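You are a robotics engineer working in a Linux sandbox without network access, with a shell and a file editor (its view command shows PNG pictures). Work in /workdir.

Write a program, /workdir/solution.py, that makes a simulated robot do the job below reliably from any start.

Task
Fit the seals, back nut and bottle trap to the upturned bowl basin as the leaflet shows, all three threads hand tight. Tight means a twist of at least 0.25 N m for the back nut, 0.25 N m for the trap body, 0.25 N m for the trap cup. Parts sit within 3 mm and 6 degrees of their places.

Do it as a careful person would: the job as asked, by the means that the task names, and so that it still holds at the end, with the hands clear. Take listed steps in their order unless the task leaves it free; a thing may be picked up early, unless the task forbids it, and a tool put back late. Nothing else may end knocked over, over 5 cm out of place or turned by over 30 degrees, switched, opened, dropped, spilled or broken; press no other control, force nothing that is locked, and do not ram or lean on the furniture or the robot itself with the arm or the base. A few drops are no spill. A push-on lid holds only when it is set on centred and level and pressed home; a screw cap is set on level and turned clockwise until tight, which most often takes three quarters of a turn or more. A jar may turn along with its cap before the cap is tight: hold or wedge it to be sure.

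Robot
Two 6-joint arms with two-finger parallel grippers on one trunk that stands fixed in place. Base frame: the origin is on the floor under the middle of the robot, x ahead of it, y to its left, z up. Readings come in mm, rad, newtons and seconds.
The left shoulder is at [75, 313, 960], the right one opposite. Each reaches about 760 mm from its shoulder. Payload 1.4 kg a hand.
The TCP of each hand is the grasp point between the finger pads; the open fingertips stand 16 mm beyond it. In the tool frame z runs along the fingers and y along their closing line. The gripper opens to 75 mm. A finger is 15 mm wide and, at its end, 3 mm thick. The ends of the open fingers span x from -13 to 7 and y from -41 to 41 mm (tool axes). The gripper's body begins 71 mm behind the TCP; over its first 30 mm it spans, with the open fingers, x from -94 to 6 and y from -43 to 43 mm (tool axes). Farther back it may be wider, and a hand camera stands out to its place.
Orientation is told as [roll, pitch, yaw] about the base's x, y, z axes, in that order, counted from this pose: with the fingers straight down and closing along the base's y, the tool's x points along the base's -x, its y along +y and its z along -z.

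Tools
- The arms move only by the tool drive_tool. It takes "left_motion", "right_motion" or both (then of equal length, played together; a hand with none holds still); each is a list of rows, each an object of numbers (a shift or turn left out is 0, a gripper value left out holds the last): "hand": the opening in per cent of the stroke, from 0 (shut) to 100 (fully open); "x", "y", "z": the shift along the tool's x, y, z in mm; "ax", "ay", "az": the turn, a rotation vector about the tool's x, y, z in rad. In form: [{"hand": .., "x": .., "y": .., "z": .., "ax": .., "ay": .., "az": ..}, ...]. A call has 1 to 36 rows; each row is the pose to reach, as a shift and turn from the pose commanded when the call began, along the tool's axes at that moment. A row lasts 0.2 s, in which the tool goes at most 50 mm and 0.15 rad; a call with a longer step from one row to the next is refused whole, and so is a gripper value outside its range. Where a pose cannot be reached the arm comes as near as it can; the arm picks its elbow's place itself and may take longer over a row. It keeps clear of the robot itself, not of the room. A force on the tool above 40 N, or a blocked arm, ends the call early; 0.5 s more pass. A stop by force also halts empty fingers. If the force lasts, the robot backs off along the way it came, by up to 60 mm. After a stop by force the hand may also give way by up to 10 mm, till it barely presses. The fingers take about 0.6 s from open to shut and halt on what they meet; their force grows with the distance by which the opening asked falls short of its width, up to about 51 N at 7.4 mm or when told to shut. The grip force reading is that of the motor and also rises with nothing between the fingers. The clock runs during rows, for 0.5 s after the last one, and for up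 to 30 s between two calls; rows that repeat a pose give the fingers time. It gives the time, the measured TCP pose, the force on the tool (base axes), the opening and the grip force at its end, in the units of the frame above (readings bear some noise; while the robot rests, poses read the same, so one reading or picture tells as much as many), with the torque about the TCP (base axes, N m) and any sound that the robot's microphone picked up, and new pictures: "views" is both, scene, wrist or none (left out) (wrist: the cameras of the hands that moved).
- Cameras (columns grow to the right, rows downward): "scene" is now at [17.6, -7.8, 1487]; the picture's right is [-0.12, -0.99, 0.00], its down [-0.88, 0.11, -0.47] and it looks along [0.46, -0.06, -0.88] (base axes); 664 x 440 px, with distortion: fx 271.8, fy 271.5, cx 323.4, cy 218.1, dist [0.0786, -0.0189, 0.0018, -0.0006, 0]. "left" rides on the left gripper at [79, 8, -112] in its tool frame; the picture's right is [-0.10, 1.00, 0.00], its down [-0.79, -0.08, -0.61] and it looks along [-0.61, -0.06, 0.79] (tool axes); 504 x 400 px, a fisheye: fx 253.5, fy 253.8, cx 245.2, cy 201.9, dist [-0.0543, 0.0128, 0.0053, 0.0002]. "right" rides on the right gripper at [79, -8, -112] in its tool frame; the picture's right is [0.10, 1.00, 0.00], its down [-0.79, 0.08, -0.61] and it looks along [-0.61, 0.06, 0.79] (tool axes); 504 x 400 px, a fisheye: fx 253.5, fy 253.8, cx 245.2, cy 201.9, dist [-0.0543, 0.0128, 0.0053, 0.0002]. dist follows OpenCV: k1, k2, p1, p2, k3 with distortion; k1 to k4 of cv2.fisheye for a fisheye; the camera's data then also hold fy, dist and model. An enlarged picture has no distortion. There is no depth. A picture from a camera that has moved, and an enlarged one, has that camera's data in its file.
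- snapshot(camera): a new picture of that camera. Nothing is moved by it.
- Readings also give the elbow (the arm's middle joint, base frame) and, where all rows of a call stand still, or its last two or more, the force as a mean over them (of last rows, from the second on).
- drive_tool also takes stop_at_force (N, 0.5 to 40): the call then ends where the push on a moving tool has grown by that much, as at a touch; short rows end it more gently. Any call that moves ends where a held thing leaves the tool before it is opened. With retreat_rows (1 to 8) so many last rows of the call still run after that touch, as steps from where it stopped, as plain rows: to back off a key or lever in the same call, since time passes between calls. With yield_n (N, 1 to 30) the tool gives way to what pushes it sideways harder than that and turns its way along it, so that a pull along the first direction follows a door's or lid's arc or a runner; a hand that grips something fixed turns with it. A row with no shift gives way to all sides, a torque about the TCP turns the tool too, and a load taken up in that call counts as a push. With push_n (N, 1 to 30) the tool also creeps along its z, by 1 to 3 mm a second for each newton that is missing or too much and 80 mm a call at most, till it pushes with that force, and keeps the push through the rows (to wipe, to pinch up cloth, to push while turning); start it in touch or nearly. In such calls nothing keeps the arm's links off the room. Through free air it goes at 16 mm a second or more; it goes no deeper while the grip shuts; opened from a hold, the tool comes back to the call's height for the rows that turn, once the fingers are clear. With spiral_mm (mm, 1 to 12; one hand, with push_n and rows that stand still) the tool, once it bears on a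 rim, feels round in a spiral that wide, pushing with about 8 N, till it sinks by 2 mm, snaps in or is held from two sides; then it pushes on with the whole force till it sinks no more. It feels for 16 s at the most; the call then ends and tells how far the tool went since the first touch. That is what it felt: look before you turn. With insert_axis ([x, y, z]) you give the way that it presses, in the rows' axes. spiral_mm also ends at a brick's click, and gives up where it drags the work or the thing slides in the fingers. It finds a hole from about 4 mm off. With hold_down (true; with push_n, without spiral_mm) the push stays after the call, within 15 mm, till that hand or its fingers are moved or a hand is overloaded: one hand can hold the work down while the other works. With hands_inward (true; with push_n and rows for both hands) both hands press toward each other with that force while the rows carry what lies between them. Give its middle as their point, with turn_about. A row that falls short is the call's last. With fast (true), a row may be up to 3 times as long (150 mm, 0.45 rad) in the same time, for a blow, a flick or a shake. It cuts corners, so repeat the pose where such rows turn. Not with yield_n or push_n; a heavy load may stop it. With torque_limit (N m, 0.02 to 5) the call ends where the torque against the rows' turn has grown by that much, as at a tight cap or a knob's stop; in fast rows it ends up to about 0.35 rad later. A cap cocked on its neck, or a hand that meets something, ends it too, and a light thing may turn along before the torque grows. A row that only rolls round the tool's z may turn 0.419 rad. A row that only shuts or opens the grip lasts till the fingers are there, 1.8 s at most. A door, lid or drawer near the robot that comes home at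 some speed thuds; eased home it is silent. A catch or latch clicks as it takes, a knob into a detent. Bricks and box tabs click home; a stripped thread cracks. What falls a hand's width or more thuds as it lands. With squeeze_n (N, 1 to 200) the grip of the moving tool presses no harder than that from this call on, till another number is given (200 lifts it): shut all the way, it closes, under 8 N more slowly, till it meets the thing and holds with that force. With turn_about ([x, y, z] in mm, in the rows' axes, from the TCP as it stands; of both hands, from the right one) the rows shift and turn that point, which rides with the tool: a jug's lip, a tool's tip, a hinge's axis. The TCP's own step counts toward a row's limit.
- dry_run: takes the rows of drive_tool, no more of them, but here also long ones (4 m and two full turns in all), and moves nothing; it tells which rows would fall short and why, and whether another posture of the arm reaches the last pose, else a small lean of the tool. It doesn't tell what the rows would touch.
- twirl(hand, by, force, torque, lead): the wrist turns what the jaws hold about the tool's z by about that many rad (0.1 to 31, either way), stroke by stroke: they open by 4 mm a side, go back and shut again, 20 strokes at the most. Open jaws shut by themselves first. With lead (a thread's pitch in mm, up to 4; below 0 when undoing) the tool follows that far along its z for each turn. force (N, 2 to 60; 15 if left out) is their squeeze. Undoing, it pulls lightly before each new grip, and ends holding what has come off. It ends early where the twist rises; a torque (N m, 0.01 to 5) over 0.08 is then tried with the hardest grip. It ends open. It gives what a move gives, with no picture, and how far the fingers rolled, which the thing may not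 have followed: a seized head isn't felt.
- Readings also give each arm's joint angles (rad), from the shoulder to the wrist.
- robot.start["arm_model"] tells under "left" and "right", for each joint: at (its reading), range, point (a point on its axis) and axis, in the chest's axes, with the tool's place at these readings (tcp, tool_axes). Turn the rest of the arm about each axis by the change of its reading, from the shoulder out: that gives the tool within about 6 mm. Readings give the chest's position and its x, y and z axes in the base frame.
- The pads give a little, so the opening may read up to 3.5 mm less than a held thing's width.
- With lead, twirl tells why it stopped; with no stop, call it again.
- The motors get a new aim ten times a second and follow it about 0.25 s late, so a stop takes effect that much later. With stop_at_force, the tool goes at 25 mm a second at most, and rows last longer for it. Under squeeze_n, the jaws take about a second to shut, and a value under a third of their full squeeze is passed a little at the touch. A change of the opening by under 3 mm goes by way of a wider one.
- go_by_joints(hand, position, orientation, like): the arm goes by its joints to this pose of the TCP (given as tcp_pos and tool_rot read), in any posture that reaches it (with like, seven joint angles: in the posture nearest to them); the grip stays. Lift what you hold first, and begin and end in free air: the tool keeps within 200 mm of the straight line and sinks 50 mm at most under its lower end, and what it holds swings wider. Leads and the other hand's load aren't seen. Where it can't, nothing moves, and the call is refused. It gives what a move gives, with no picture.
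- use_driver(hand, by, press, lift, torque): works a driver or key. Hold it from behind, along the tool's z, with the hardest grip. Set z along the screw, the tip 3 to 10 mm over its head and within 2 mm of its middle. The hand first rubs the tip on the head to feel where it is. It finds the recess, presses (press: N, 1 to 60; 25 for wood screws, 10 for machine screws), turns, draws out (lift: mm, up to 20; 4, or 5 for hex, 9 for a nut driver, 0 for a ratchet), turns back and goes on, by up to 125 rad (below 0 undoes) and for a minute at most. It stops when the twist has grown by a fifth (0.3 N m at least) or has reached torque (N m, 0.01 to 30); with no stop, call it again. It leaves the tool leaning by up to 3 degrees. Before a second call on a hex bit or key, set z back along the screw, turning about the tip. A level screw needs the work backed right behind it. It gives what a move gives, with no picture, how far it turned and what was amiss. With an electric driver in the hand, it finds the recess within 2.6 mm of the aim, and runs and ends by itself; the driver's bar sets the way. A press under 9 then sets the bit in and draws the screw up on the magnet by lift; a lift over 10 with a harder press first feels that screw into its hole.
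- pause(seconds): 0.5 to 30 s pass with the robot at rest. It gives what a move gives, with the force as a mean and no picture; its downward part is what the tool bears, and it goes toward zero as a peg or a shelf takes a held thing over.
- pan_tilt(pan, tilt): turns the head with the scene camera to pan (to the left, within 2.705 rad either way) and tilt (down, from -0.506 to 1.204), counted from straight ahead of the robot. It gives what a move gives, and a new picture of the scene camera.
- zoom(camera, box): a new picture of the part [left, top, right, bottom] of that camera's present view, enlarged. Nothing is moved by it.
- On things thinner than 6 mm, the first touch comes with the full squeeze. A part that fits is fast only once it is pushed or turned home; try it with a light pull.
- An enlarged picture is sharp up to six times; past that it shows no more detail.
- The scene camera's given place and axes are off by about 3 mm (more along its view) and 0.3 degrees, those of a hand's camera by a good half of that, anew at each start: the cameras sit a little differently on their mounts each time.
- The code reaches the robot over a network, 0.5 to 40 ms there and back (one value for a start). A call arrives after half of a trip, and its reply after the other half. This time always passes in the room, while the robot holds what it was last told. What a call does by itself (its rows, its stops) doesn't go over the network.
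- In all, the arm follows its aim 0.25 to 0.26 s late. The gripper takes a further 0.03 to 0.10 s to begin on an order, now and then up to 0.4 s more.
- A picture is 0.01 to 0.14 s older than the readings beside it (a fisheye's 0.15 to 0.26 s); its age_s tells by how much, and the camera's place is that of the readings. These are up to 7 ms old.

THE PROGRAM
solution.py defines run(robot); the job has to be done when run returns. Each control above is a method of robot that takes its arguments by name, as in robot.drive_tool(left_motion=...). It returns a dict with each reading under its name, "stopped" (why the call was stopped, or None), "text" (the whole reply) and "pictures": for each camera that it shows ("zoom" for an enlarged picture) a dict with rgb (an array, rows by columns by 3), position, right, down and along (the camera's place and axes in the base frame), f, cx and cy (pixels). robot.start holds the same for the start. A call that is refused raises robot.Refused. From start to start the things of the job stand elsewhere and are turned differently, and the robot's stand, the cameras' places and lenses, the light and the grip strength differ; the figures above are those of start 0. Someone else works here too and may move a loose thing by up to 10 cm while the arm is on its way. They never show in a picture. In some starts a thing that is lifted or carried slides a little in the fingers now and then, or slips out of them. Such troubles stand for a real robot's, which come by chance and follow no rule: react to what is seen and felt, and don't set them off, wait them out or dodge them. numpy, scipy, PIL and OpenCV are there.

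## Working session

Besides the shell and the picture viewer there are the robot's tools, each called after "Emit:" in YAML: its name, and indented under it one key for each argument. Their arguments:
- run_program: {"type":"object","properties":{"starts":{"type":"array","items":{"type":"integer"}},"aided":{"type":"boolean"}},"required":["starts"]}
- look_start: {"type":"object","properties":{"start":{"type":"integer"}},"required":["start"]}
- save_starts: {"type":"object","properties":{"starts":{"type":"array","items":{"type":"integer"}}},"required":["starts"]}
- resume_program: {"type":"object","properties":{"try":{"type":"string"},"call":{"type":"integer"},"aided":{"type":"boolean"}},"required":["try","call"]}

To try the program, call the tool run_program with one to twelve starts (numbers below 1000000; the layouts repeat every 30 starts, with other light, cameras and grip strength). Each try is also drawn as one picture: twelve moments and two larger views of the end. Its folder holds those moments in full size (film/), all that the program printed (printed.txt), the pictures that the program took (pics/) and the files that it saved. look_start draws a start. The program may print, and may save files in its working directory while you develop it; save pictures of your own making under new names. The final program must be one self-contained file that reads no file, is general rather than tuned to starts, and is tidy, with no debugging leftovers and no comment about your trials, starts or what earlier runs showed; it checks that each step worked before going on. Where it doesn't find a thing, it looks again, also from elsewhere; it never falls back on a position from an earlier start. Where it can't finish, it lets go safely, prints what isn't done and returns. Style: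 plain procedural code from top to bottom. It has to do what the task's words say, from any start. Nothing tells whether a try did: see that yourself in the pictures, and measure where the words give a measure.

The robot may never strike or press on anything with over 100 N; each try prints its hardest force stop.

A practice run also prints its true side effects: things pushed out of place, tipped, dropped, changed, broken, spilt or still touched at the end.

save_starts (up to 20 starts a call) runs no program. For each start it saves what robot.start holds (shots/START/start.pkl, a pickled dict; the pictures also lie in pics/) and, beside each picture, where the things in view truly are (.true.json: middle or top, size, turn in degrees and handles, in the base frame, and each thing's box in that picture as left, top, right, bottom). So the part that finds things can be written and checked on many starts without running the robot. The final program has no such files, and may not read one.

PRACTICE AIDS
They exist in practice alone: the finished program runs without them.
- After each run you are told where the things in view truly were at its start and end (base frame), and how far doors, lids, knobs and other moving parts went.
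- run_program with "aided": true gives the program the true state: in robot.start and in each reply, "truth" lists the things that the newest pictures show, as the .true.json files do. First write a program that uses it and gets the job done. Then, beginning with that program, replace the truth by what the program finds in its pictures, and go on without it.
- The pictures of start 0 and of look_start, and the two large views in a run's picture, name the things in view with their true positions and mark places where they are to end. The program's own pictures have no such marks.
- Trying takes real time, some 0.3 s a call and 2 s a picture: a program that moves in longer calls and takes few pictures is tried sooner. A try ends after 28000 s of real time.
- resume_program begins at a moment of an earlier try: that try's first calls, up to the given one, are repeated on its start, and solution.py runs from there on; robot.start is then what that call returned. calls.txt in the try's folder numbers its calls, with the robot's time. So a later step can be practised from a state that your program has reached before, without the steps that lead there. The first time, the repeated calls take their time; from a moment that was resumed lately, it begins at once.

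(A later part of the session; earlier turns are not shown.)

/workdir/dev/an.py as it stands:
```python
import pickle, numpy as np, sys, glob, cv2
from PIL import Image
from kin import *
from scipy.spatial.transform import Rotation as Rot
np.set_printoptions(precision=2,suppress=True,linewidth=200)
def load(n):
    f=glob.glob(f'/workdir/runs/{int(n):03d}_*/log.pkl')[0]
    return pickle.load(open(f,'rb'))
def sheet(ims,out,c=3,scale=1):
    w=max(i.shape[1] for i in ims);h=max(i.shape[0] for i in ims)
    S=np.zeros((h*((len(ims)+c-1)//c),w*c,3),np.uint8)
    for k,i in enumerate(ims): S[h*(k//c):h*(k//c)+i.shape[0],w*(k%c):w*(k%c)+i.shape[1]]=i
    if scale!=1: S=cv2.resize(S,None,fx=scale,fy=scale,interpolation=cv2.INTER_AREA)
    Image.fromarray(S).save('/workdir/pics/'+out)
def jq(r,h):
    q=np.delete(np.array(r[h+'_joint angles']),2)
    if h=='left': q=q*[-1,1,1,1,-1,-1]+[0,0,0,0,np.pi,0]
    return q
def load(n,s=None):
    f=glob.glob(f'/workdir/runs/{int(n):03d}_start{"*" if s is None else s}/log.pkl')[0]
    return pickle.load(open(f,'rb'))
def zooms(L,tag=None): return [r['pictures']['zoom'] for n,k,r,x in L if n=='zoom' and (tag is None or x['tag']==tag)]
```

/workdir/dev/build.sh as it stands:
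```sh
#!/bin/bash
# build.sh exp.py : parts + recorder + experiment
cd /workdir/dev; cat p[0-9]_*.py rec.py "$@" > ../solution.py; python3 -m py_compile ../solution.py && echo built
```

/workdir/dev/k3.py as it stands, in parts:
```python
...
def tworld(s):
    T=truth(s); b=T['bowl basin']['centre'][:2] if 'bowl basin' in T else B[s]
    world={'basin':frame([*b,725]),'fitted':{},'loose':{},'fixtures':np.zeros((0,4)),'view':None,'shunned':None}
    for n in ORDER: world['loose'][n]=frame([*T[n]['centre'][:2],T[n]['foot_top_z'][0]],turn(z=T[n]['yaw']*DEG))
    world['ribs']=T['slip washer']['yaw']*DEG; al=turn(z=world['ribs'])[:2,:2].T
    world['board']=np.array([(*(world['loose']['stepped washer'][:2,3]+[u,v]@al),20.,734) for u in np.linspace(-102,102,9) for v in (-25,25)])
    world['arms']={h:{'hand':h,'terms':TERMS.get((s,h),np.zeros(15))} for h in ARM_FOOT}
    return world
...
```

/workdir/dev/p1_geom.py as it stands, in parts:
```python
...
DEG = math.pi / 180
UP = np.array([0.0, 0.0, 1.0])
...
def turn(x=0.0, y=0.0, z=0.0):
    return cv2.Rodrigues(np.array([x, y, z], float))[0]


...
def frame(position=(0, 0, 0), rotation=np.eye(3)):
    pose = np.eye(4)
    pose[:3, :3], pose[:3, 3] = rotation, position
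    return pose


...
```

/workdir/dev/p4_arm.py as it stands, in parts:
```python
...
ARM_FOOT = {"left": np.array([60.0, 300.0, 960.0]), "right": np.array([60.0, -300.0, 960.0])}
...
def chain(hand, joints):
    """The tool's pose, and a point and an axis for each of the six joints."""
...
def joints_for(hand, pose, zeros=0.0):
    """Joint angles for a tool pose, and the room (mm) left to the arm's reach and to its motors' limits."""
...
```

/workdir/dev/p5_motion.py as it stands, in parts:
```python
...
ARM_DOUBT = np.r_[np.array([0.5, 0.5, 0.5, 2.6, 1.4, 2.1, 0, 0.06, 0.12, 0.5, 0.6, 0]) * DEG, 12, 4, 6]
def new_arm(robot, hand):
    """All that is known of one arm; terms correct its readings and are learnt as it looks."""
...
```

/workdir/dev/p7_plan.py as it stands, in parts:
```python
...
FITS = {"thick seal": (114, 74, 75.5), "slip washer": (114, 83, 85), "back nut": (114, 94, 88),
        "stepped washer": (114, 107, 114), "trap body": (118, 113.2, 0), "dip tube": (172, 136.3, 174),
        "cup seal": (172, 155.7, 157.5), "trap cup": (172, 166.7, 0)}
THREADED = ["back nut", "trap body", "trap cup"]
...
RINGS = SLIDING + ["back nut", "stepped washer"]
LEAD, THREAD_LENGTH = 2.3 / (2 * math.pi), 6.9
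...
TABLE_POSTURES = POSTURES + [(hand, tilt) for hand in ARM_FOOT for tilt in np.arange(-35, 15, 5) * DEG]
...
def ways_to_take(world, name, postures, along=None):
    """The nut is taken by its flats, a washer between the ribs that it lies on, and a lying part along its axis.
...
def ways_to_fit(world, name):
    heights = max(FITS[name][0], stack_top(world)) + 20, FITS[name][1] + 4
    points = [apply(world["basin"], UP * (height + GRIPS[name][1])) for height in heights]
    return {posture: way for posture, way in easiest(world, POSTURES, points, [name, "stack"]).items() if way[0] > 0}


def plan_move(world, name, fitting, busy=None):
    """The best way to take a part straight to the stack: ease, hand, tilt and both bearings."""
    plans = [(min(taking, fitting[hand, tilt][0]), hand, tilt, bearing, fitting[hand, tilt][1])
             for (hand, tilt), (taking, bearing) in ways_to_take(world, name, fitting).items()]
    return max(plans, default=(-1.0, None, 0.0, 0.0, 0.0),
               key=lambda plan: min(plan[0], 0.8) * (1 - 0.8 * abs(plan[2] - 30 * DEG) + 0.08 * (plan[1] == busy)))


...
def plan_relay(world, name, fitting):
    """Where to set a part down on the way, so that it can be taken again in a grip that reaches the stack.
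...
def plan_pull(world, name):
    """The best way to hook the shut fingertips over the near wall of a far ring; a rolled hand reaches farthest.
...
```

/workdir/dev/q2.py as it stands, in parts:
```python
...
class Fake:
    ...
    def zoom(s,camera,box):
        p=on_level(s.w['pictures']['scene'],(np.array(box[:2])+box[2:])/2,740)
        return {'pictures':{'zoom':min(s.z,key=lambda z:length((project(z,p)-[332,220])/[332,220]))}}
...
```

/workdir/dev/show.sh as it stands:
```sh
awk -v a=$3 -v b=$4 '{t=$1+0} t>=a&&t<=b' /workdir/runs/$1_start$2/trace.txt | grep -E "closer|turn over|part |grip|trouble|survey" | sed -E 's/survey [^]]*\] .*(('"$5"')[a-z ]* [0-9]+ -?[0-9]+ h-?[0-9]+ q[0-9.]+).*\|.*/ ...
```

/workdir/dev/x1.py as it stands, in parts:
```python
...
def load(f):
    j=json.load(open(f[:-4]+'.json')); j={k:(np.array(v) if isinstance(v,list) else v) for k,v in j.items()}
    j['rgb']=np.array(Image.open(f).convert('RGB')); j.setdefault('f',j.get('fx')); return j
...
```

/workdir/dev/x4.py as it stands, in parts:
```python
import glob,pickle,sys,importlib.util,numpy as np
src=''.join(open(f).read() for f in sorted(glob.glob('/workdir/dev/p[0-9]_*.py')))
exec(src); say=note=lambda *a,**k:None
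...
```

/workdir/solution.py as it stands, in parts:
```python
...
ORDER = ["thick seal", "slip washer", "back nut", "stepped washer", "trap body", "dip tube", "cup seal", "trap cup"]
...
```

View /workdir/dev/m3014.png

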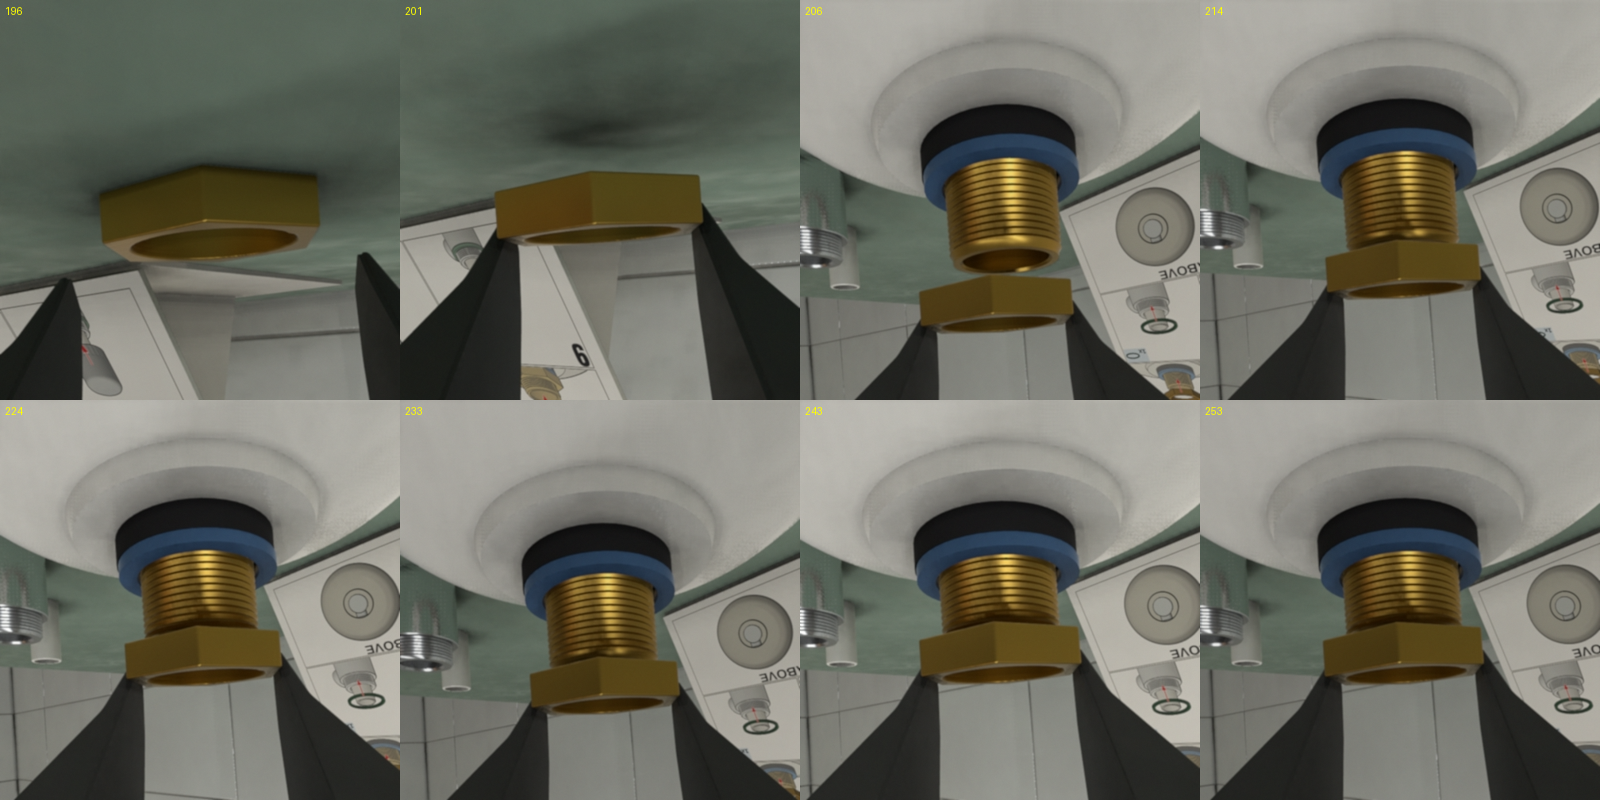

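```bash
cd /workdir/dev; cat > e16.py <<'E'

def run(robot):
    print(robot.start['text'][:1500])
    arm = new_arm(robot, 'left') if 'left' in robot.start['pictures'] else None
    r=robot.start
    read = np.delete(np.array(r["left_joint angles"], float), 2)* [-1, 1, 1, 1, -1, -1] + [0, 0, 0, 0, math.pi, 0]
    T=chain('left',read)[0]
    print('joints',np.degrees(read),'room',joints_for('left',T)[1])
    r=robot.zoom(camera='left',box=[190,140,310,260]); print([(t['name'],t['centre'],t['foot_top_z'],t['tilt']) for t in r.get('truth',[])])
    print(robot.pause(seconds=1)['text'][:600])
E
./build.sh e16.py; cat p4_arm.py; grep -n "def ease" -A32 p7_plan.py; grep -n "def ways_to_fit" -A22 p7_plan.py;  grep -n "def plan_move" -A18 p7_plan.py
```

```text
built
# ---------------------------------------------------------------- the arms

ARM_FOOT = {"left": np.array([60.0, 300.0, 960.0]), "right": np.array([60.0, -300.0, 960.0])}
SHOULDER, UPPER_ARM, FOREARM, WRIST, HAND = 20.0, 264.0, np.array([245.0, 0, 60]), 74.0, np.array([44.0, 0, 166.3])
JOINT_LOW = np.array([-2.58, -1.53, 0.03, -1.53, 0.03, -2.05])
JOINT_HIGH = np.array([2.58, 2.05, 3.05, 1.53, 3.10, 2.05])
FINGERS_DOWN = np.diag([-1.0, 1.0, -1.0])
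LINK_MASS = np.array([0.0, 1.2, 0.9, 0.45, 0.35, 0.75])
MEAN_TORQUES = np.array([0.0, 9.5, 4.7, 0.5, 0.0, 0.0])


def chain(hand, joints):
    """The tool's pose, and a point and an axis for each of the six joints."""
    a = turn(z=joints[0])
    b = a @ turn(y=joints[1])
    c = b @ turn(y=joints[2] - math.pi / 2)
    d = c @ turn(y=joints[3] - math.pi / 2)
    tool = d @ turn(x=math.pi / 2 - joints[4]) @ turn(z=-joints[5]) @ FINGERS_DOWN
    points = np.cumsum([ARM_FOOT[hand], a[:, 0] * SHOULDER, b[:, 2] * UPPER_ARM, c @ FOREARM,
                        -d[:, 2] * WRIST, np.zeros(3)], 0)
    axes = np.array([UP, a[:, 1], a[:, 1], a[:, 1], -d[:, 0], tool[:, 2]])
    return frame(points[5] + tool @ HAND, tool), points, axes


def joints_for(hand, pose, zeros=0.0):
    """Joint angles for a tool pose, and the room (mm) left to the arm's reach and to its motors' limits."""
    wrist = apply(pose, -HAND) - ARM_FOOT[hand]
    base = math.atan2(wrist[1], wrist[0])
    rest = turn(z=-base) @ pose[:3, :3] @ FINGERS_DOWN
    pitch = math.atan2(rest[0, 2], rest[2, 2])
    out = math.hypot(wrist[0], wrist[1]) + WRIST * math.sin(pitch) - SHOULDER
    up = wrist[2] + WRIST * math.cos(pitch)
    lower = length(FOREARM)
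    room = UPPER_ARM + lower - math.hypot(out, up)
    span = min(max(math.hypot(out, up), 20), UPPER_ARM + lower - 0.01)
    shoulder = math.atan2(out, up) - math.acos((UPPER_ARM ** 2 + span ** 2 - lower ** 2) / (2 * UPPER_ARM * span))
    elbow = (math.pi + math.atan2(FOREARM[2], FOREARM[0])
             - math.acos((UPPER_ARM ** 2 + lower ** 2 - span ** 2) / (2 * UPPER_ARM * lower)))
    joints = np.array([base, shoulder, elbow, pitch - shoulder - elbow + math.pi,
                       math.acos(min(1.0, max(-1.0, -rest[1, 2]))), -math.atan2(rest[1, 0], rest[1, 1])])
    return joints, min(room, 100 * np.minimum(joints - zeros - JOINT_LOW, JOINT_HIGH - joints + zeros).min())


def weight_torques(tool, points, axes):
    """The torque (N m) that the links' weight puts on each joint."""
    middles = np.vstack([(points[:5] + points[1:]) / 2, apply(tool, (-38, 0, -95))])
    levers = np.triu(np.ones((6, 6)))[:, :, None] * (middles - points[:, None])
    return (np.cross(np.einsum("jkc,k->jc", levers, LINK_MASS), -UP * 0.00981) * axes).sum(1)


81:def ease(world, hand, points, bearing, tilt, balls, cylinders, ample=35.0, roll=0.0):
82-    """How well an arm can hold its fingertips at these points: 1 with ample room (mm), 0 at its limits."""
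83-    arm, worst = world["arms"][hand], 1.0
84-    for pose in (tool_for(point, bearing, tilt, roll) for point in points):
85-        room = room_at(arm, pose)
86-        if room < -4:
87-            return -1.0
88-        joints = joints_at(arm, pose)
89-        worst = min(worst, (room - 3) / ample, (clearance(world, arm, joints, balls, cylinders) - 4) / 22)
90-    return min(worst, worst * (1 - 0.15 * abs(joints[5]) - 0.15 * abs(joints[4] - math.pi / 2)))
91-
92-
93-def easiest(world, postures, points, without, bearings=BEARINGS, worths=1.0):
94-    """For each hand and tilt, the best ease of holding the fingertips at the points, and its bearing."""
95-    balls, cylinders, found = {hand: hand_balls(hand) for hand in ARM_FOOT}, posts(world, without), {}
96-    for hand, tilt in postures:
97-        eases = np.array([ease(world, hand, points, bearing, tilt, balls[hand], cylinders) for bearing in bearings])
98-        found[hand, tilt] = max(zip(np.minimum(eases, eases * worths), bearings))
99-    return found
100-
101-
102-def pick_height(world, name):
103-    return GRIPS[name][1] if on_ribs(world, name) else max(1.0, GRIPS[name][1])
104-
105-
106-def ways_to_take(world, name, postures, along=None):
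107-    """The nut is taken by its flats, a washer between the ribs that it lies on, and a lying part along its axis.
108-
109-    A hand that has just failed twice is the second choice.
110-    """
111-    place, bearings, worths = world["loose"][name], BEARINGS, 1.0
112-    points = [place[:3, 3] + UP * height for height in (pick_height(world, name), SHAPES[name]["height"] + 35)]
113-    if pick_height(world, name) < 0:
124:def ways_to_fit(world, name):
125-    heights = max(FITS[name][0], stack_top(world)) + 20, FITS[name][1] + 4
126-    points = [apply(world["basin"], UP * (height + GRIPS[name][1])) for height in heights]
127-    return {posture: way for posture, way in easiest(world, POSTURES, points, [name, "stack"]).items() if way[0] > 0}
128-
129-
130-def plan_move(world, name, fitting, busy=None):
131-    """The best way to take a part straight to the stack: ease, hand, tilt and both bearings."""
132-    plans = [(min(taking, fitting[hand, tilt][0]), hand, tilt, bearing, fitting[hand, tilt][1])
133-             for (hand, tilt), (taking, bearing) in ways_to_take(world, name, fitting).items()]
134-    return max(plans, default=(-1.0, None, 0.0, 0.0, 0.0),
135-               key=lambda plan: min(plan[0], 0.8) * (1 - 0.8 * abs(plan[2] - 30 * DEG) + 0.08 * (plan[1] == busy)))
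136-
137-
138-def free_spots(world, name, near):
139-    """Places on the bare table with room for a part, the nearest first."""
140-    cylinders, view = posts(world, [name]), world["view"]
141-    spots = [np.array([x, y, world["basin"][2, 3]]) for x in range(240, 760, 35) for y in range(-630, 631, 35)]
142-    spots = [spot for spot in spots if (length(cylinders[:, :2] - spot[:2]) - cylinders[:, 2]).min() > 50
143-             and min(bare_share(view, spot, radius) for radius in (20, 55)) > 0.9]
144-    return sorted(spots, key=lambda spot: length(spot - near))
145-
146-
130:def plan_move(world, name, fitting, busy=None):
131-    """The best way to take a part straight to the stack: ease, hand, tilt and both bearings."""
132-    plans = [(min(taking, fitting[hand, tilt][0]), hand, tilt, bearing, fitting[hand, tilt][1])
133-             for (hand, tilt), (taking, bearing) in ways_to_take(world, name, fitting).items()]
134-    return max(plans, default=(-1.0, None, 0.0, 0.0, 0.0),
135-               key=lambda plan: min(plan[0], 0.8) * (1 - 0.8 * abs(plan[2] - 30 * DEG) + 0.08 * (plan[1] == busy)))
136-
137-
138-def free_spots(world, name, near):
139-    """Places on the bare table with room for a part, the nearest first."""
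140-    cylinders, view = posts(world, [name]), world["view"]
141-    spots = [np.array([x, y, world["basin"][2, 3]]) for x in range(240, 760, 35) for y in range(-630, 631, 35)]
142-    spots = [spot for spot in spots if (length(cylinders[:, :2] - spot[:2]) - cylinders[:, 2]).min() > 50
143-             and min(bare_share(view, spot, radius) for radius in (20, 55)) > 0.9]
144-    return sorted(spots, key=lambda spot: length(spot - near))
145-
146-
147-def way_to_set_down(world, name, posture, spot):
148-    return easiest(world, [posture], [spot + UP * (GRIPS[name][1] + up) for up in (1, 40)], [name])[posture]
```

Emit:
resume_program:
  try: "046_start3014"
  call: 227
  aided: true

```text
start 3014: the program ran to its end; ended at 362 s after 2 calls; force stops 1, the hardest at 40 N; side effects: wt nut is still touched; picture: runs/047_start3014/film.png
truly, at the start (base frame, mm): thick seal middle [515.0, 323.0, 729.0], turned -178.0 degrees; slip washer middle [558.0, 196.0, 742.0], turned -100.0 degrees; stepped washer middle [545.0, 122.0, 745.0], turned -100.0 degrees; dip tube middle [662.0, -445.0, 756.0], turned 115.0 degrees; cup seal middle [532.0, 48.0, 742.0], turned -100.0 degrees; back nut middle [711.0, 217.0, 731.0], turned 2.0 degrees; trap body middle [587.0, -355.0, 758.0], turned 115.0 degrees; trap cup middle [471.0, -381.0, 751.0], turned 179.0 degrees
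truly, at the end (base frame, mm): thick seal middle [584.0, -150.0, 804.0], turned 78.0 degrees; slip washer middle [585.0, -150.0, 810.0], turned -86.0 degrees; stepped washer middle [545.0, 122.0, 745.0], turned -100.0 degrees; dip tube middle [662.0, -445.0, 756.0], turned 115.0 degrees; cup seal middle [532.0, 48.0, 742.0], turned -100.0 degrees; back nut middle [581.0, -147.0, 845.0], turned -10.0 degrees; trap body middle [587.0, -355.0, 758.0], turned 115.0 degrees; trap cup middle [471.0, -381.0, 751.0], turned 179.0 degrees; bowl basin middle [585.0, -150.0, 782.0], turned -90.0 degrees; washer board middle [545.0, 122.0, 732.0], turned -100.0 degrees; leaflet middle [880.0, -52.0, 858.0], turned -84.0 degrees
t: 360.9
left_tcp_pos: [572.8, -154.9, 863.5]
left_tool_rot: [-0.052, -0.892, -0.663]
left_force: [6.9, -7.5, 0.1]
left_ft_torque: [0.06, 0.05, -0.03]
left_gripper_width: 50.0
left_finger_force: 50.9
left_joint angles: [0.723, 1.3, 0.0, 0.442, 0.508, 1.566, 0.037]
left_elbow: [263.0, 117.2, 1030.4]
right_tcp_pos: [231.5, -502.0, 1005.9]
right_tool_rot: [0.002, 0.014, -0.445]
right_force: [0.1, 1.0, -0.2]
right_ft_torque: [-0.01, -0.01, 0.01]
right_gripper_width: 75.0
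right_finger_force: 0.1
right_joint angles: [-0.806, 0.145, 0.0, 1.569, 1.442, 1.574, -0.361]
right_elbow: [101.4, -341.2, 1221.5]
left joints allow a turn about the tool's z of: [2.094, -1.92]
chest position: [-0.0, 0.0, 960.0]
chest axes: [[1.0, 0.0, 0.0], [0.0, 1.0, 0.0], [0.0, 0.0, 1.0]]
head pan, tilt: [0.099, 1.0]
stops so far: 1, the hardest at 40 N
stopped in row 4 (left hand): the force on the tool passed its limit at 40 N (the readings are from after the stop); the commanded pose is now the measured one
joints [-41.42 74.48 25.32 29.11 90.27 -2.12] room 2.6250292074239496
[('thick seal', [584.0, -150.0, 804.0], [799.0, 808.0], 0), ('slip washer', [585.0, -150.0, 810.0], [808.0, 812.0], 0), ('stepped washer', [545.0, 122.0, 745.0], [740.0, 751.0], 0), ('dip tube', [662.0, -445.0, 756.0], [725.0, 787.0], 0), ('cup seal', [532.0, 48.0, 742.0], [740.0, 744.0], 0), ('back nut', [580.0, -146.0, 845.0], [838.0, 851.0], 1), ('trap body', [587.0, -355.0, 758.0], [725.0, 791.0], 0), ('trap cup', [471.0, -381.0, 751.0], [725.0, 778.0], 0), ('bowl basin', [585.0, -150.0, 782.0], [725.0, 839.0], 0), ('washer board', [545.0, 122.0, 732.0], [725.0, 740.0], 0), ('leaflet', [880.0, -52.0, 858.0], [725.0, 990.0], 0)]
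t: 362.4
left_tcp_pos: [577.0, -158.3, 877.6]
left_tool_rot: [-0.056, -0.929, -0.66]
left_force: [6.9, -7.0, 1.7]
left_mean force: [7.17, -6.48, 0.6]
left_ft_torque: [0.07, 0.05, 0.01]
left_gripper_width: 50.0
left_finger_force: 50.7
left_joint angles: [0.721, 1.283, 0.0, 0.442, 0.485, 1.566, 0.037]
left_elbow: [265.0, 121.0, 1036.8]
right_tcp_pos: [231.5, -502.0, 1005.9]
right_tool_rot: [0.002, 0.014, -0.445]
right_force: [0.2, 0.4, -0.1]
right_mean force: [-0.09, -0.02, -0.02]
right_ft_torque: [0.01, -0.04, 0.02]
right_gripper_width: 75.0
right_finger_force: 0.1
right_joint angles: [-0.806,
```

```bash
cd /workdir/dev; cp bak25/solution.py ../solution.py; sed -n 147,175p p7_plan.py; ls -d ../runs/0[23]* | sed 's/.*runs\///; s/_.*//' | uniq -c | tr '\n' ' '; echo; ls ../runs/03[0-6]_*/trace.txt | wc -l; cat > r1.py <<'E'
import glob,pickle,re,sys
exec(''.join(open(f).read() for f in sorted(glob.glob('p[0-9]_*.py'))))
rows=[]
for f in sorted(glob.glob('../runs/0[234]*_*/trace.txt')):
    if int(f.split('/')[-2][:3])<26: continue
    T=open(f).read().split('\n')
    try: LOG=pickle.load(open(f.replace('trace.txt','log.pkl'),'rb'))
    except Exception: continue
    cur=None
    for l in T:
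        m=re.match(r'(\d+)s c(\d+) n-?\d+ # ([a-z ]+) (-?[\d.]+) (left|right) \[(.*)\]$',l)
        if m and m[3] in ORDER: cur=dict(run=f.split('/')[-2],name=m[3],easy=float(m[4]),hand=m[5],miss=0,rooms=[],fmax=0,c0=None,ok=None); rows.append(cur)
        m=re.match(r'(\d+)s c(\d+) n-?\d+ +miss',l)
        if m and cur:
            r=LOG[int(m[2])-1][2]; read=np.delete(np.array(r[cur['hand']+'_joint angles'],float),2)
            if cur['hand']=='left': read=read*[-1,1,1,1,-1,-1]+[0,0,0,0,math.pi,0]
            cur['rooms'].append(joints_for(cur['hand'],chain(cur['hand'],read)[0])[1]); cur['miss']+=1
            cur['fmax']=max(cur['fmax'],np.linalg.norm(r[cur['hand']+'_force']))
        if cur and ('## done' in l or 'FAILED' in l): cur['ok']='done' in l; cur['why']=l[-40:]; cur=None
rows=[r for r in rows if r['rooms']]
for lo,hi in((-9,4),(4,7),(7,10),(10,14),(14,20),(20,30),(30,999)):
    s=[r for r in rows if lo<=min(r['rooms'])<hi]
    if s: print(lo,hi,len(s),'mean misses %.1f'%np.mean([r['miss'] for r in s]),'>=6:',sum(r['miss']>=6 for r in s),'fail',sum(not r['ok'] for r in s),'fmax %.0f'%max(r['fmax'] for r in s))
for r in rows:
    if min(r['rooms'])<8: print(r['run'],r['name'],r['easy'],r['hand'],r['miss'],'%.1f'%min(r['rooms']),r['ok'])
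E
python3 r1.py
```

```text
def way_to_set_down(world, name, posture, spot):
    return easiest(world, [posture], [spot + UP * (GRIPS[name][1] + up) for up in (1, 40)], [name])[posture]


def plan_relay(world, name, fitting):
    """Where to set a part down on the way, so that it can be taken again in a grip that reaches the stack.

    Gives the hand, tilt and bearing to take it by, the spot, and the bearing there.
    """
    takes = ways_to_take(world, name, TABLE_POSTURES)
    posture = max(takes, key=lambda posture: min(takes[posture][0], 0.6) - 0.25 * abs(posture[1] - 30 * DEG))
    plans, few = [], dict(list(fitting.items())[::2])
    for spot in free_spots(world, name, world["basin"][:3, 3] - [60, 0, 0]) if takes[posture][0] > -0.15 else ():
        setting, bearing = way_to_set_down(world, name, posture, spot)
        if setting > min(0.1, takes[posture][0]):
            there = {**world, "loose": {**world["loose"], name: frame(spot, turn(z=bearing + 30 * DEG))}}
            plans.append((min(plan_move(there, name, few)[0], setting + 0.3), -len(plans), spot, bearing))
            if plans[-1][0] > 0.7 or len(plans) > 50:
                break
    if not plans or max(plans)[0] <= 0:
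        raise RuntimeError("neither arm can bring it to the basin")
    return (*posture, takes[posture][1], *max(plans)[2:])


def plan_pull(world, name):
    """The best way to hook the shut fingertips over the near wall of a far ring; a rolled hand reaches farthest.

    Gives its ease, the hand, the hook's place from the ring's origin, the pull, and the hand's bearing, tilt and roll.
    """
      1 020       1 021       1 022       1 023       1 024       1 025       1 026      12 027      12 028       8 029       6 030       6 031      12 032       4 033      12 034       6 035       6 036      12 037      12 038      12 039 
52Traceback (most recent call last):
  File "/workdir/dev/r1.py", line 15, in <module>
    r=LOG[int(m[2])-1][2]; read=np.delete(np.array(r[cur['hand']+'_joint angles'],float),2)
                                                   ~^^^^^^^^^^^^^^^^^^^^^^^^^^^^^
KeyError: 'right_joint angles'
```

```bash
cd /workdir/dev; sed -i "s/r=LOG\[int(m\[2\])-1\]\[2\]; read/r=next(e[2] for e in LOG[int(m[2])::-1] if 'right_joint angles' in e[2]); read/" r1.py; python3 r1.py
```

```text
7 10 2 mean misses 2.5 >=6: 0 fail 0 fmax 10
14 20 2 mean misses 9.0 >=6: 1 fail 0 fmax 11
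20 30 18 mean misses 2.6 >=6: 0 fail 0 fmax 8
30 999 281 mean misses 2.6 >=6: 8 fail 1 fmax 10
```

```bash
cd /workdir/dev; cat stub.py | head -40; echo ----; ls -t *.py | head -12; grep -n "def posts" -A22 p7_plan.py; grep -n "def map_fixtures" -A26 p6_survey.py; grep -h -E "^[0-9]+s c[0-9]+ n[0-9]+ # (thick|slip|back|stepped|trap|dip|cup|relay)" ../runs/03[0-6]_*/trace.txt | awk '{for(i=1;i<=NF;i++) if($i=="left"||$i=="right"){v=$(i-1); if(v+0==v) printf "%.1f\n", v; else print "relay"}}' | sort | uniq -c
```

```text
import lib,sys,k3
from lib import *
class Refused(Exception): pass
class Stub:
    Refused=Refused
    def __init__(s,k):
        s.start=pickle.load(open(f'../shots/{k}/start.pkl','rb')); s.W=k3.tworld(k); s.P={n:p.copy() for n,p in s.W['loose'].items()}
        s.q={h:jq(s.start,h) for h in ARM_FOOT}; s.aim={h:chain(h,s.q[h])[0] for h in s.q}; s.w={h:75. for h in s.q}; s.hold={h:None for h in s.q}
        s.t=0; s.n=0; s.turned={}; s.M=0; s.minroom=(99,); s.pics=0
    def tool(s,h): return chain(h,s.q[h])[0]
    def reply(s):
        r={'stopped':None,'t':s.t,'text':''}; s.n+=1
        for h,q in s.q.items():
            if h=='left': q=(q-[0,0,0,0,np.pi,0])*[-1,1,1,1,-1,-1]
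            r[h+'_joint angles']=np.insert(q,2,0).tolist(); r[h+'_gripper_width']=s.w[h]; r[h+'_finger_force']=0; r[h+'_ft_torque']=[0,0,s.M]
        return r
    def go_by_joints(s,hand,position,orientation,like=None):
        s.aim[hand]=frame(position,Rotation.from_euler('xyz',orientation).as_matrix()@FINGERS_DOWN); return s.reply()
    def drive_tool(s,**k):
        h='left' if 'left_motion' in k else 'right'; rows=k[h+'_motion']; base=s.aim[h]; assert 1<=len(rows)<=36; prev=base
        for r in rows:
            a=base@frame([r['x'],r['y'],r['z']],turn(r['ax'],r['ay'],r['az'])); g=gap(prev,a); prev=a
            assert length(g[:3])<50 and length(g[3:])<.15,g
            j,room=joints_for(h,a)
            if s.hold[h] and s.hold[h][0] not in s.turned: j=j-push_lead({'hand':h,'load':s.hold[h][0]},s.q[h])
            b=heading(s.tool(h))
            s.q[h]=np.clip(s.q[h],j-FRICTION_LAG[1],j-FRICTION_LAG[0]); s.aim[h]=a; s.t+=.2
            if room<s.minroom[0]: s.minroom=(round(room),s.n)
            if s.hold[h]:
                n,H=s.hold[h]
                if n in s.turned:
                    d=wrapped(b-heading(s.tool(h))); s.turned[n]+=d; s.P[n]=frame(apply(s.W['basin'],UP*(FITS[n][1]-min(6.9,s.turned[n]*LEAD))),turn(z=heading(s.P[n])-d)); s.M=.11+max(0,s.turned[n]/DEG-1080)*.04
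                else: s.P[n]=s.tool(h)@H
            if r.get('hand')==0 and not s.hold[h]:
                tip=apply(s.tool(h),(7,0,16)); n=min(s.P,key=lambda n:length(s.P[n][:3,3]+UP*GRIPS[n][1]-tip)+(100*(n not in THREADED) if n in s.turned else 0))
                assert length(s.P[n][:3,3]+UP*GRIPS[n][1]-tip)<12,(n,s.P[n][:3,3]+UP*GRIPS[n][1]-tip)
                s.hold[h]=(n,inverse(s.tool(h))@s.P[n]); s.w[h]=GRIPS[n][0]-1
            if r.get('hand',0)>90:
                s.w[h]=75.
                if s.hold[h]:
----
r1.py
e16.py
e14.py
p7_plan.py
p6_survey.py
e15.py
x4.py
x3.py
p8_job.py
p2_shapes.py
x2.py
x1.py
54:def posts(world, without=()):
55-    """Upright cylinders (x, y, radius, top) that cover what stands on the table."""
56-    x, y, z = world["basin"][:3, 3]
57-    rows = [(x, y, r, z + top) for r, top in ((118, 27), (109, 45), (96, 58), (76, 62))]
58-    if "stack" not in without:
59-        rows.append((x, y, 44, z + stack_top(world)))
60-    if not any(on_ribs(world, name) for name in without):
61-        rows += list(world["board"])
62-    for name, pose in world["loose"].items():
63-        if name not in without:
64-            radius = 40 if name == "trap body" else SHAPES[name]["radius"]
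65-            rows.append((pose[0, 3], pose[1, 3], radius, pose[2, 3] + SHAPES[name]["height"]))
66-    return np.vstack([rows, world["fixtures"]])
67-
68-
69-def clearance(world, arm, joints, balls, cylinders):
70-    """The least distance from an arm to the cylinders or its own plate, or from more than its fingers to the table."""
71-    tool, points, _ = chain(arm["hand"], joints)
72-    cylinders = np.vstack([cylinders, ROBOT_PLATE + np.insert(arm["terms"][12:15], 2, 0)])
73-    links = np.vstack([np.linspace(points[2], points[3], 5), points[4]])
74-    middles, radii = np.vstack([apply(tool, balls[:, :3]), links]) + arm["terms"][12:15], np.r_[balls[:, 3], [42] * 6]
75-    aside = length(middles[:, None, :2] - cylinders[:, :2]) - cylinders[:, 2]
76-    above = middles[:, 2:] - cylinders[:, 3]
177:def map_fixtures(world, view):
178-    """Cover the foot of the leaflet and the washers' board with upright cylinders."""
179-    table, rows = world["basin"][2, 3], []
180-    pixels = np.argwhere(view["large"])[:, ::-1]
181-    beyond = on_level(view, pixels, table + 25) - apply(world["basin"], UP * 25)
182-    pixels = pixels[(length(beyond) > 165) & (length(beyond) < 450) & (beyond[:, 0] > -100)]
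183-    for column in np.unique(pixels[:, 0])[::8]:
184-        foot = on_level(view, (column, pixels[pixels[:, 0] == column, 1].max()), table)
185-        rows.append((*(foot + 30 * unit((foot - view["position"]) * [1, 1, 0]))[:2], 30.0, table + 270))
186-    world["fixtures"] = np.reshape(rows, (-1, 4))
187-    row = np.array([world["loose"][name][:2, 3] for name in WASHERS
188-                    if name in world["loose"] and world["loose"][name][2, 3] > table + BOARD_TOP])
189-    if len(row) == len(WASHERS):
190-        along = np.linalg.svd(row - row.mean(0))[2]
191-        world["ribs"] = math.atan2(along[0, 1], along[0, 0])
192-        world["board"] = np.array([(*(row.mean(0) + [u, v] @ along), 20.0, table + BOARD_TOP)
193-                                   for u in np.linspace(-102, 102, 9) for v in (-25, 25)])
194-
195-
196-def survey(robot, world, pans, suspect):
197-    """Find the basin and the loose parts with the head, turning it through pans until all are clearly seen."""
198-    parts = [name for name in ORDER if name not in world["fitted"]]
199-    fits, basin = {name: [] for name in parts + (forms_of(suspect) if suspect in parts else [])}, None
200-    for pan in pans:
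201-        view = head_view(robot, pan)
202-        if basin is None:
203-            basin = find_basin(robot, world, view)
      1 0.1
      1 0.2
      2 0.3
      1 0.4
      3 0.5
     26 0.6
     10 0.7
     60 0.8
     47 0.9
     50 1.0
      9 relay
```

```bash
cd /workdir/dev; cat lib.py | head -20; grep -n "def tworld" -A16 k3.py; nproc; ls ../shots | wc -l
```

```text
import os,sys,time,pickle,glob
os.environ["OPENBLAS_NUM_THREADS"]="1"
NOTES=[]; LOG=[]
def note(kind,arm=None,**k): NOTES.append(dict(k,kind=kind))
def say(*a): print(*a)
def truth(n): return ""
for f in sorted(glob.glob('/workdir/dev/p[0-9]_*.py')): exec(compile(open(f).read(),f,'exec'))
from an import load,zooms,sheet,jq
np.set_printoptions(suppress=True,linewidth=200,formatter={"float":lambda v:"%5.2f"%v})
def draw(pic,group,pose,blockers=(),im=None,s=1,col=None):
    e=contour(pic,group,pose,blockers); u,n=edge_pixels(pic,e,pose)
    if im is None: im=cv2.resize(pic['rgb'],None,fx=s,fy=s,interpolation=cv2.INTER_CUBIC)
    for p,t in zip(u,e[:,10]): cv2.circle(im,tuple(int(round(v)) for v in (p+.5)*s-.5),1,col or ((255,0,255) if t else (0,255,255)),-1)
    return im
cv2.setNumThreads(1)
10:def tworld(s):
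11-    T=truth(s); b=T['bowl basin']['centre'][:2] if 'bowl basin' in T else B[s]
12-    world={'basin':frame([*b,725]),'fitted':{},'loose':{},'fixtures':np.zeros((0,4)),'view':None,'shunned':None}
13-    for n in ORDER: world['loose'][n]=frame([*T[n]['centre'][:2],T[n]['foot_top_z'][0]],turn(z=T[n]['yaw']*DEG))
14-    world['ribs']=T['slip washer']['yaw']*DEG; al=turn(z=world['ribs'])[:2,:2].T
15-    world['board']=np.array([(*(world['loose']['stepped washer'][:2,3]+[u,v]@al),20.,734) for u in np.linspace(-102,102,9) for v in (-25,25)])
16-    world['arms']={h:{'hand':h,'terms':TERMS.get((s,h),np.zeros(15))} for h in ARM_FOOT}
17-    return world
18-import lib; lib.bare_share=lambda v,p,r: float(p[0]>350)
19-if __name__=='__main__':
20-  for s in map(int,sys.argv[1:]):
21-    w=tworld(s); o=f'{s:2d} b{views_of_stack(w,"left")[1]},{views_of_stack(w,"right")[1]} {int(w["basin"][0,3])},{int(w["basin"][1,3]):4d}'; t=time.time(); busy=None
22-    for n in ORDER:
23-        if n in RINGS and max(ways_to_take(w,n,TABLE_POSTURES).values())[0]<0.05:
24-            q=plan_pull(w,n); o+=' PULL%.2f'%q[0]; w['loose'][n]=frame(.7*q[3])@w['loose'][n]
25-        F=ways_to_fit(w,n); p=plan_move(w,n,F,busy); o+=' |'
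26-        if p[0]<min(0.2,*[max(x.values())[0]-.08 for x in (F,ways_to_take(w,n,TABLE_POSTURES))]):
2
30
```

```bash
cd /workdir/dev; cat > r2.py <<'E'
import sys,k3,lib
from lib import *
rng=np.random.default_rng(int(sys.argv[1]))
def plan(w,n,F):
    w={**w,'loose':dict(w['loose'])}
    takes=ways_to_take(w,n,TABLE_POSTURES); p=plan_move(w,n,F); relay=False
    if p[0]<min(0.2,*[max(x.values())[0]-.08 for x in (F,takes)]):
        try: h,t,b,spot,onto=plan_relay(w,n,F)
        except RuntimeError: return 'FAIL',0,0,0
        w['loose'][n]=frame(spot,turn(z=onto+30*DEG)); relay=True; p=plan_move(w,n,F)
    if p[0]<-.15: return 'FAIL2',0,0,0
    return relay,ways_to_take(w,n,[(p[1],p[2])])[p[1],p[2]][0],F[p[1],p[2]][0],max(takes.values())[0]
for s in range(int(sys.argv[1])%2,30,2):
    w=k3.tworld(s)
    for h in ARM_FOOT: w['arms'][h]['terms']=rng.normal(size=15)*ARM_DOUBT*.7
    for n in ORDER:
        if n in RINGS and max(ways_to_take(w,n,TABLE_POSTURES).values())[0]<0.05:
            q=plan_pull(w,n); w['loose'][n]=frame(.7*q[3])@w['loose'][n]
        F=ways_to_fit(w,n); best=max(F.values())[0]
        a=plan(w,n,F); G={k:v for k,v in F.items() if v[0]>best/2}
        if a[2]<=best/2 or best<.6: print(s,n,'best fit %.2f'%best,'old',a[0],np.array(a[1:]),'new',*[x if isinstance(x,(bool,str)) else '%.2f'%x for x in plan(w,n,G)],flush=True)
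        del w['loose'][n]; w['fitted'][n]=frame(UP*(FITS[n][1]-THREAD_LENGTH*(n in THREADED)))
E
time (for i in 0 2 4; do python3 r2.py $i & python3 r2.py $((i+1)); wait; done)
```

```text
1 thick seal best fit 0.59 old False [ 0.50  0.58  0.98] new False 0.50 0.58 0.98
0 thick seal best fit 0.59 old False [ 0.99  0.58  0.99] new False 0.99 0.58 0.99
3 thick seal best fit 0.59 old False [ 0.83  0.59  0.99] new False 0.83 0.59 0.99
5 thick seal best fit 0.59 old False [ 0.86  0.59  0.99] new False 0.86 0.59 0.99
2 thick seal best fit 0.59 old True [ 0.94  0.59  1.00] new True 0.94 0.59 1.00
7 thick seal best fit 0.59 old False [ 0.64  0.58  0.99] new False 0.64 0.58 0.99
4 thick seal best fit 0.59 old False [ 0.99  0.59  0.99] new False 0.99 0.59 0.99
9 thick seal best fit 0.59 old False [ 0.99  0.59  0.99] new False 0.99 0.59 0.99
6 thick seal best fit 0.59 old True [ 0.98  0.58  0.93] new True 0.98 0.58 0.93
8 thick seal best fit 0.59 old False [ 0.66  0.43  0.96] new False 0.66 0.43 0.96
11 thick seal best fit 0.59 old True [ 0.87  0.59  1.00] new True 0.87 0.59 1.00
10 thick seal best fit 0.59 old False [ 0.81  0.55  0.99] new False 0.81 0.55 0.99
13 thick seal best fit 0.59 old False [ 0.81  0.58  0.99] new False 0.81 0.58 0.99
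13 back nut best fit 0.99 old False [ 0.33  0.43  0.56] new False 0.21 0.73 0.56
15 thick seal best fit 0.59 old False [ 0.67  0.58  0.98] new False 0.67 0.58 0.98
12 thick seal best fit 0.59 old False [ 1.00  0.59  1.00] new False 1.00 0.59 1.00
17 thick seal best fit 0.59 old False [ 0.79  0.58  1.00] new False 0.79 0.58 1.00
19 thick seal best fit 0.59 old False [ 0.37  0.48  0.58] new False 0.37 0.48 0.58
14 thick seal best fit 0.59 old True [ 0.98  0.58  0.99] new True 0.98 0.58 0.99
14 slip washer best fit 0.82 old False [ 0.30  0.27  0.83] new True 0.98 0.81 0.83
21 thick seal best fit 0.59 old False [ 0.83  0.59  0.99] new False 0.83 0.59 0.99
16 thick seal best fit 0.59 old False [ 0.84  0.59  0.99] new False 0.84 0.59 0.99
23 thick seal best fit 0.59 old False [ 0.88  0.59  0.99] new False 0.88 0.59 0.99
18 thick seal best fit 0.59 old False [ 1.00  0.59  1.00] new False 1.00 0.59 1.00
25 thick seal best fit 0.59 old False [ 0.99  0.59  0.99] new False 0.99 0.59 0.99
20 thick seal best fit 0.59 old False [ 0.66  0.58  0.98] new False 0.66 0.58 0.98
27 thick seal best fit 0.59 old False [ 0.99  0.58  0.99] new False 0.99 0.58 0.99
22 thick seal best fit 0.59 old False [ 0.98  0.58  0.98] new False 0.98 0.58 0.98
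29 thick seal best fit 0.59 old False [ 0.93  0.59  0.98] new False 0.93 0.59 0.98
24 thick seal best fit 0.59 old False [ 0.99  0.59  0.99] new False 0.99 0.59 0.99
26 thick seal best fit 0.59 old False [ 0.86  0.59  0.99] new False 0.86 0.59 0.99
28 thick seal best fit 0.59 old False [ 0.59  0.59  0.67] new False 0.59 0.59 0.67
1 thick seal best fit 0.59 old False [ 0.80  0.54  0.98] new False 0.80 0.54 0.98
0 thick seal best fit 0.59 old False [ 0.99  0.58  0.99] new False 0.99 0.58 0.99
3 thick seal best fit 0.59 old False [ 0.83  0.59  0.99] new False 0.83 0.59 0.99
5 thick seal best fit 0.59 old False [ 0.97  0.59  0.99] new False 0.97 0.59 0.99
2 thick seal best fit 0.59 old True [ 0.95  0.59  1.00] new True 0.95 0.59 1.00
7 thick seal best fit 0.59 old False [ 0.59  0.58  0.99] new False 0.59 0.58 0.99
4 thick seal best fit 0.59 old False [ 0.95  0.59  0.99] new False 0.95 0.59 0.99
9 thick seal best fit 0.59 old False [ 0.99  0.59  0.99] new False 0.99 0.59 0.99
6 thick seal best fit 0.59 old True [ 0.98  0.58  0.94] new True 0.98 0.58 0.94
8 thick seal best fit 0.59 old False [ 0.66  0.43  0.96] new False 0.66 0.43 0.96
11 thick seal best fit 0.59 old True [ 0.99  0.59  1.00] new True 0.99 0.59 1.00
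10 thick seal best fit 0.59 old False [ 0.80  0.58  0.99] new False 0.80 0.58 0.99
13 thick seal best fit 0.59 old False [ 0.81  0.58  0.99] new False 0.81 0.58 0.99
13 back nut best fit 0.99 old False [ 0.29  0.31  0.44] new False 0.21 0.61 0.44
15 thick seal best fit 0.59 old False [ 0.76  0.58  0.98] new False 0.76 0.58 0.98
12 thick seal best fit 0.59 old False [ 1.00  0.59  1.00] new False 1.00 0.59 1.00
17 thick seal best fit 0.59 old False [ 0.79  0.58  1.00] new False 0.79 0.58 1.00
19 thick seal best fit 0.59 old False [ 0.37  0.28  0.40] new True 1.00 0.59 0.40
14 thick seal best fit 0.59 old True [ 0.98  0.58  0.99] new True 0.98 0.58 0.99
21 thick seal best fit 0.59 old False [ 0.83  0.59  0.99] new False 0.83 0.59 0.99
16 thick seal best fit 0.59 old False [ 0.84  0.59  0.99] new False 0.84 0.59 0.99
23 thick seal best fit 0.59 old False [ 0.88  0.59  0.99] new False 0.88 0.59 0.99
18 thick seal best fit 0.59 old False [ 0.99  0.59  1.00] new False 0.99 0.59 1.00
20 thick seal best fit 0.59 old False [ 0.66  0.58  0.98] new False 0.66 0.58 0.98
25 thick seal best fit 0.59 old False [ 0.99  0.59  0.99] new False 0.99 0.59 0.99
22 thick seal best fit 0.59 old False [ 0.99  0.58  0.99] new False 0.99 0.58 0.99
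27 thick seal best fit 0.59 old False [ 0.99  0.58  0.99] new False 0.99 0.58 0.99
24 thick seal best fit 0.59 old False [ 1.00  0.59  1.00] new False 1.00 0.59 1.00
29 thick seal best fit 0.59 old False [ 0.93  0.59  0.98] new False 0.93 0.59 0.98
26 thick seal best fit 0.59 old False [ 0.90  0.59  0.99] new False 0.90 0.59 0.99
28 thick seal best fit 0.59 old False [ 0.59  0.59  0.63] new False 0.59 0.59 0.63
1 thick seal best fit 0.59 old False [ 0.50  0.58  0.95] new False 0.50 0.58 0.95
0 thick seal best fit 0.58 old False [ 0.99  0.58  0.99] new False 0.99 0.58 0.99
3 thick seal best fit 0.59 old False [ 0.71  0.58  0.99] new False 0.71 0.58 0.99
3 back nut best fit 1.00 old False [ 0.39  0.49  0.67] new False 0.34 1.00 0.67
5 thick seal best fit 0.59 old False [ 0.97  0.59  0.99] new False 0.97 0.59 0.99
2 thick seal best fit 0.59 old True [ 0.94  0.59  1.00] new True 0.94 0.59 1.00
7 thick seal best fit 0.59 old False [ 0.66  0.58  0.99] new False 0.66 0.58 0.99
4 thick seal best fit 0.59 old False [ 0.95  0.59  0.99] new False 0.95 0.59 0.99
9 thick seal best fit 0.59 old False [ 0.99  0.59  0.99] new False 0.99 0.59 0.99
6 thick seal best fit 0.59 old True [ 0.99  0.58  0.94] new True 0.99 0.58 0.94
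8 thick seal best fit 0.59 old False [ 0.66  0.43  0.96] new False 0.66 0.43 0.96
11 thick seal best fit 0.59 old True [ 0.99  0.59  1.00] new True 0.99 0.59 1.00
10 thick seal best fit 0.59 old False [ 0.81  0.58  0.99] new False 0.81 0.58 0.99
13 thick seal best fit 0.59 old False [ 0.81  0.55  1.00] new False 0.81 0.55 1.00
13 back nut best fit 0.99 old False [ 0.29  0.24  0.39] new False 0.21 0.54 0.39
13 cup seal best fit 0.99 old False [ 0.62  0.49  0.94] new False 0.34 0.79 0.94
15 thick seal best fit 0.59 old False [ 0.75  0.58  0.98] new False 0.75 0.58 0.98
12 thick seal best fit 0.59 old False [ 0.99  0.58  1.00] new False 0.99 0.58 1.00
17 thick seal best fit 0.59 old False [ 0.71  0.58  0.98] new False 0.71 0.58 0.98
19 thick seal best fit 0.59 old False [ 0.41  0.58  0.58] new False 0.41 0.58 0.58
14 thick seal best fit 0.59 old True [ 0.98  0.58  0.99] new True 0.98 0.58 0.99
21 thick seal best fit 0.59 old False [ 0.83  0.59  0.99] new False 0.83 0.59 0.99
16 thick seal best fit 0.59 old False [ 0.83  0.59  0.99] new False 0.83 0.59 0.99
23 thick seal best fit 0.59 old False [ 0.92  0.59  0.99] new False 0.92 0.59 0.99
18 thick seal best fit 0.58 old False [ 1.00  0.58  1.00] new False 1.00 0.58 1.00
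25 thick seal best fit 0.59 old False [ 0.99  0.59  0.99] new False 0.99 0.59 0.99
20 thick seal best fit 0.59 old False [ 0.66  0.58  0.97] new False 0.66 0.58 0.97
27 thick seal best fit 0.59 old False [ 0.99  0.58  0.99] new False 0.99 0.58 0.99
22 thick seal best fit 0.58 old False [ 0.98  0.58  0.99] new False 0.98 0.58 0.99
29 thick seal best fit 0.59 old False [ 0.93  0.59  0.98] new False 0.93 0.59 0.98
24 thick seal best fit 0.59 old False [ 1.00  0.59  1.00] new False 1.00 0.59 1.00
26 thick seal best fit 0.59 old False [ 0.91  0.59  1.00] new False 0.91 0.59 1.00
28 thick seal best fit 0.59 old False [ 0.59  0.59  0.67] new False 0.59 0.59 0.67
real	7m47.353s
user	14m45.830s
sys	0m0.372s
```

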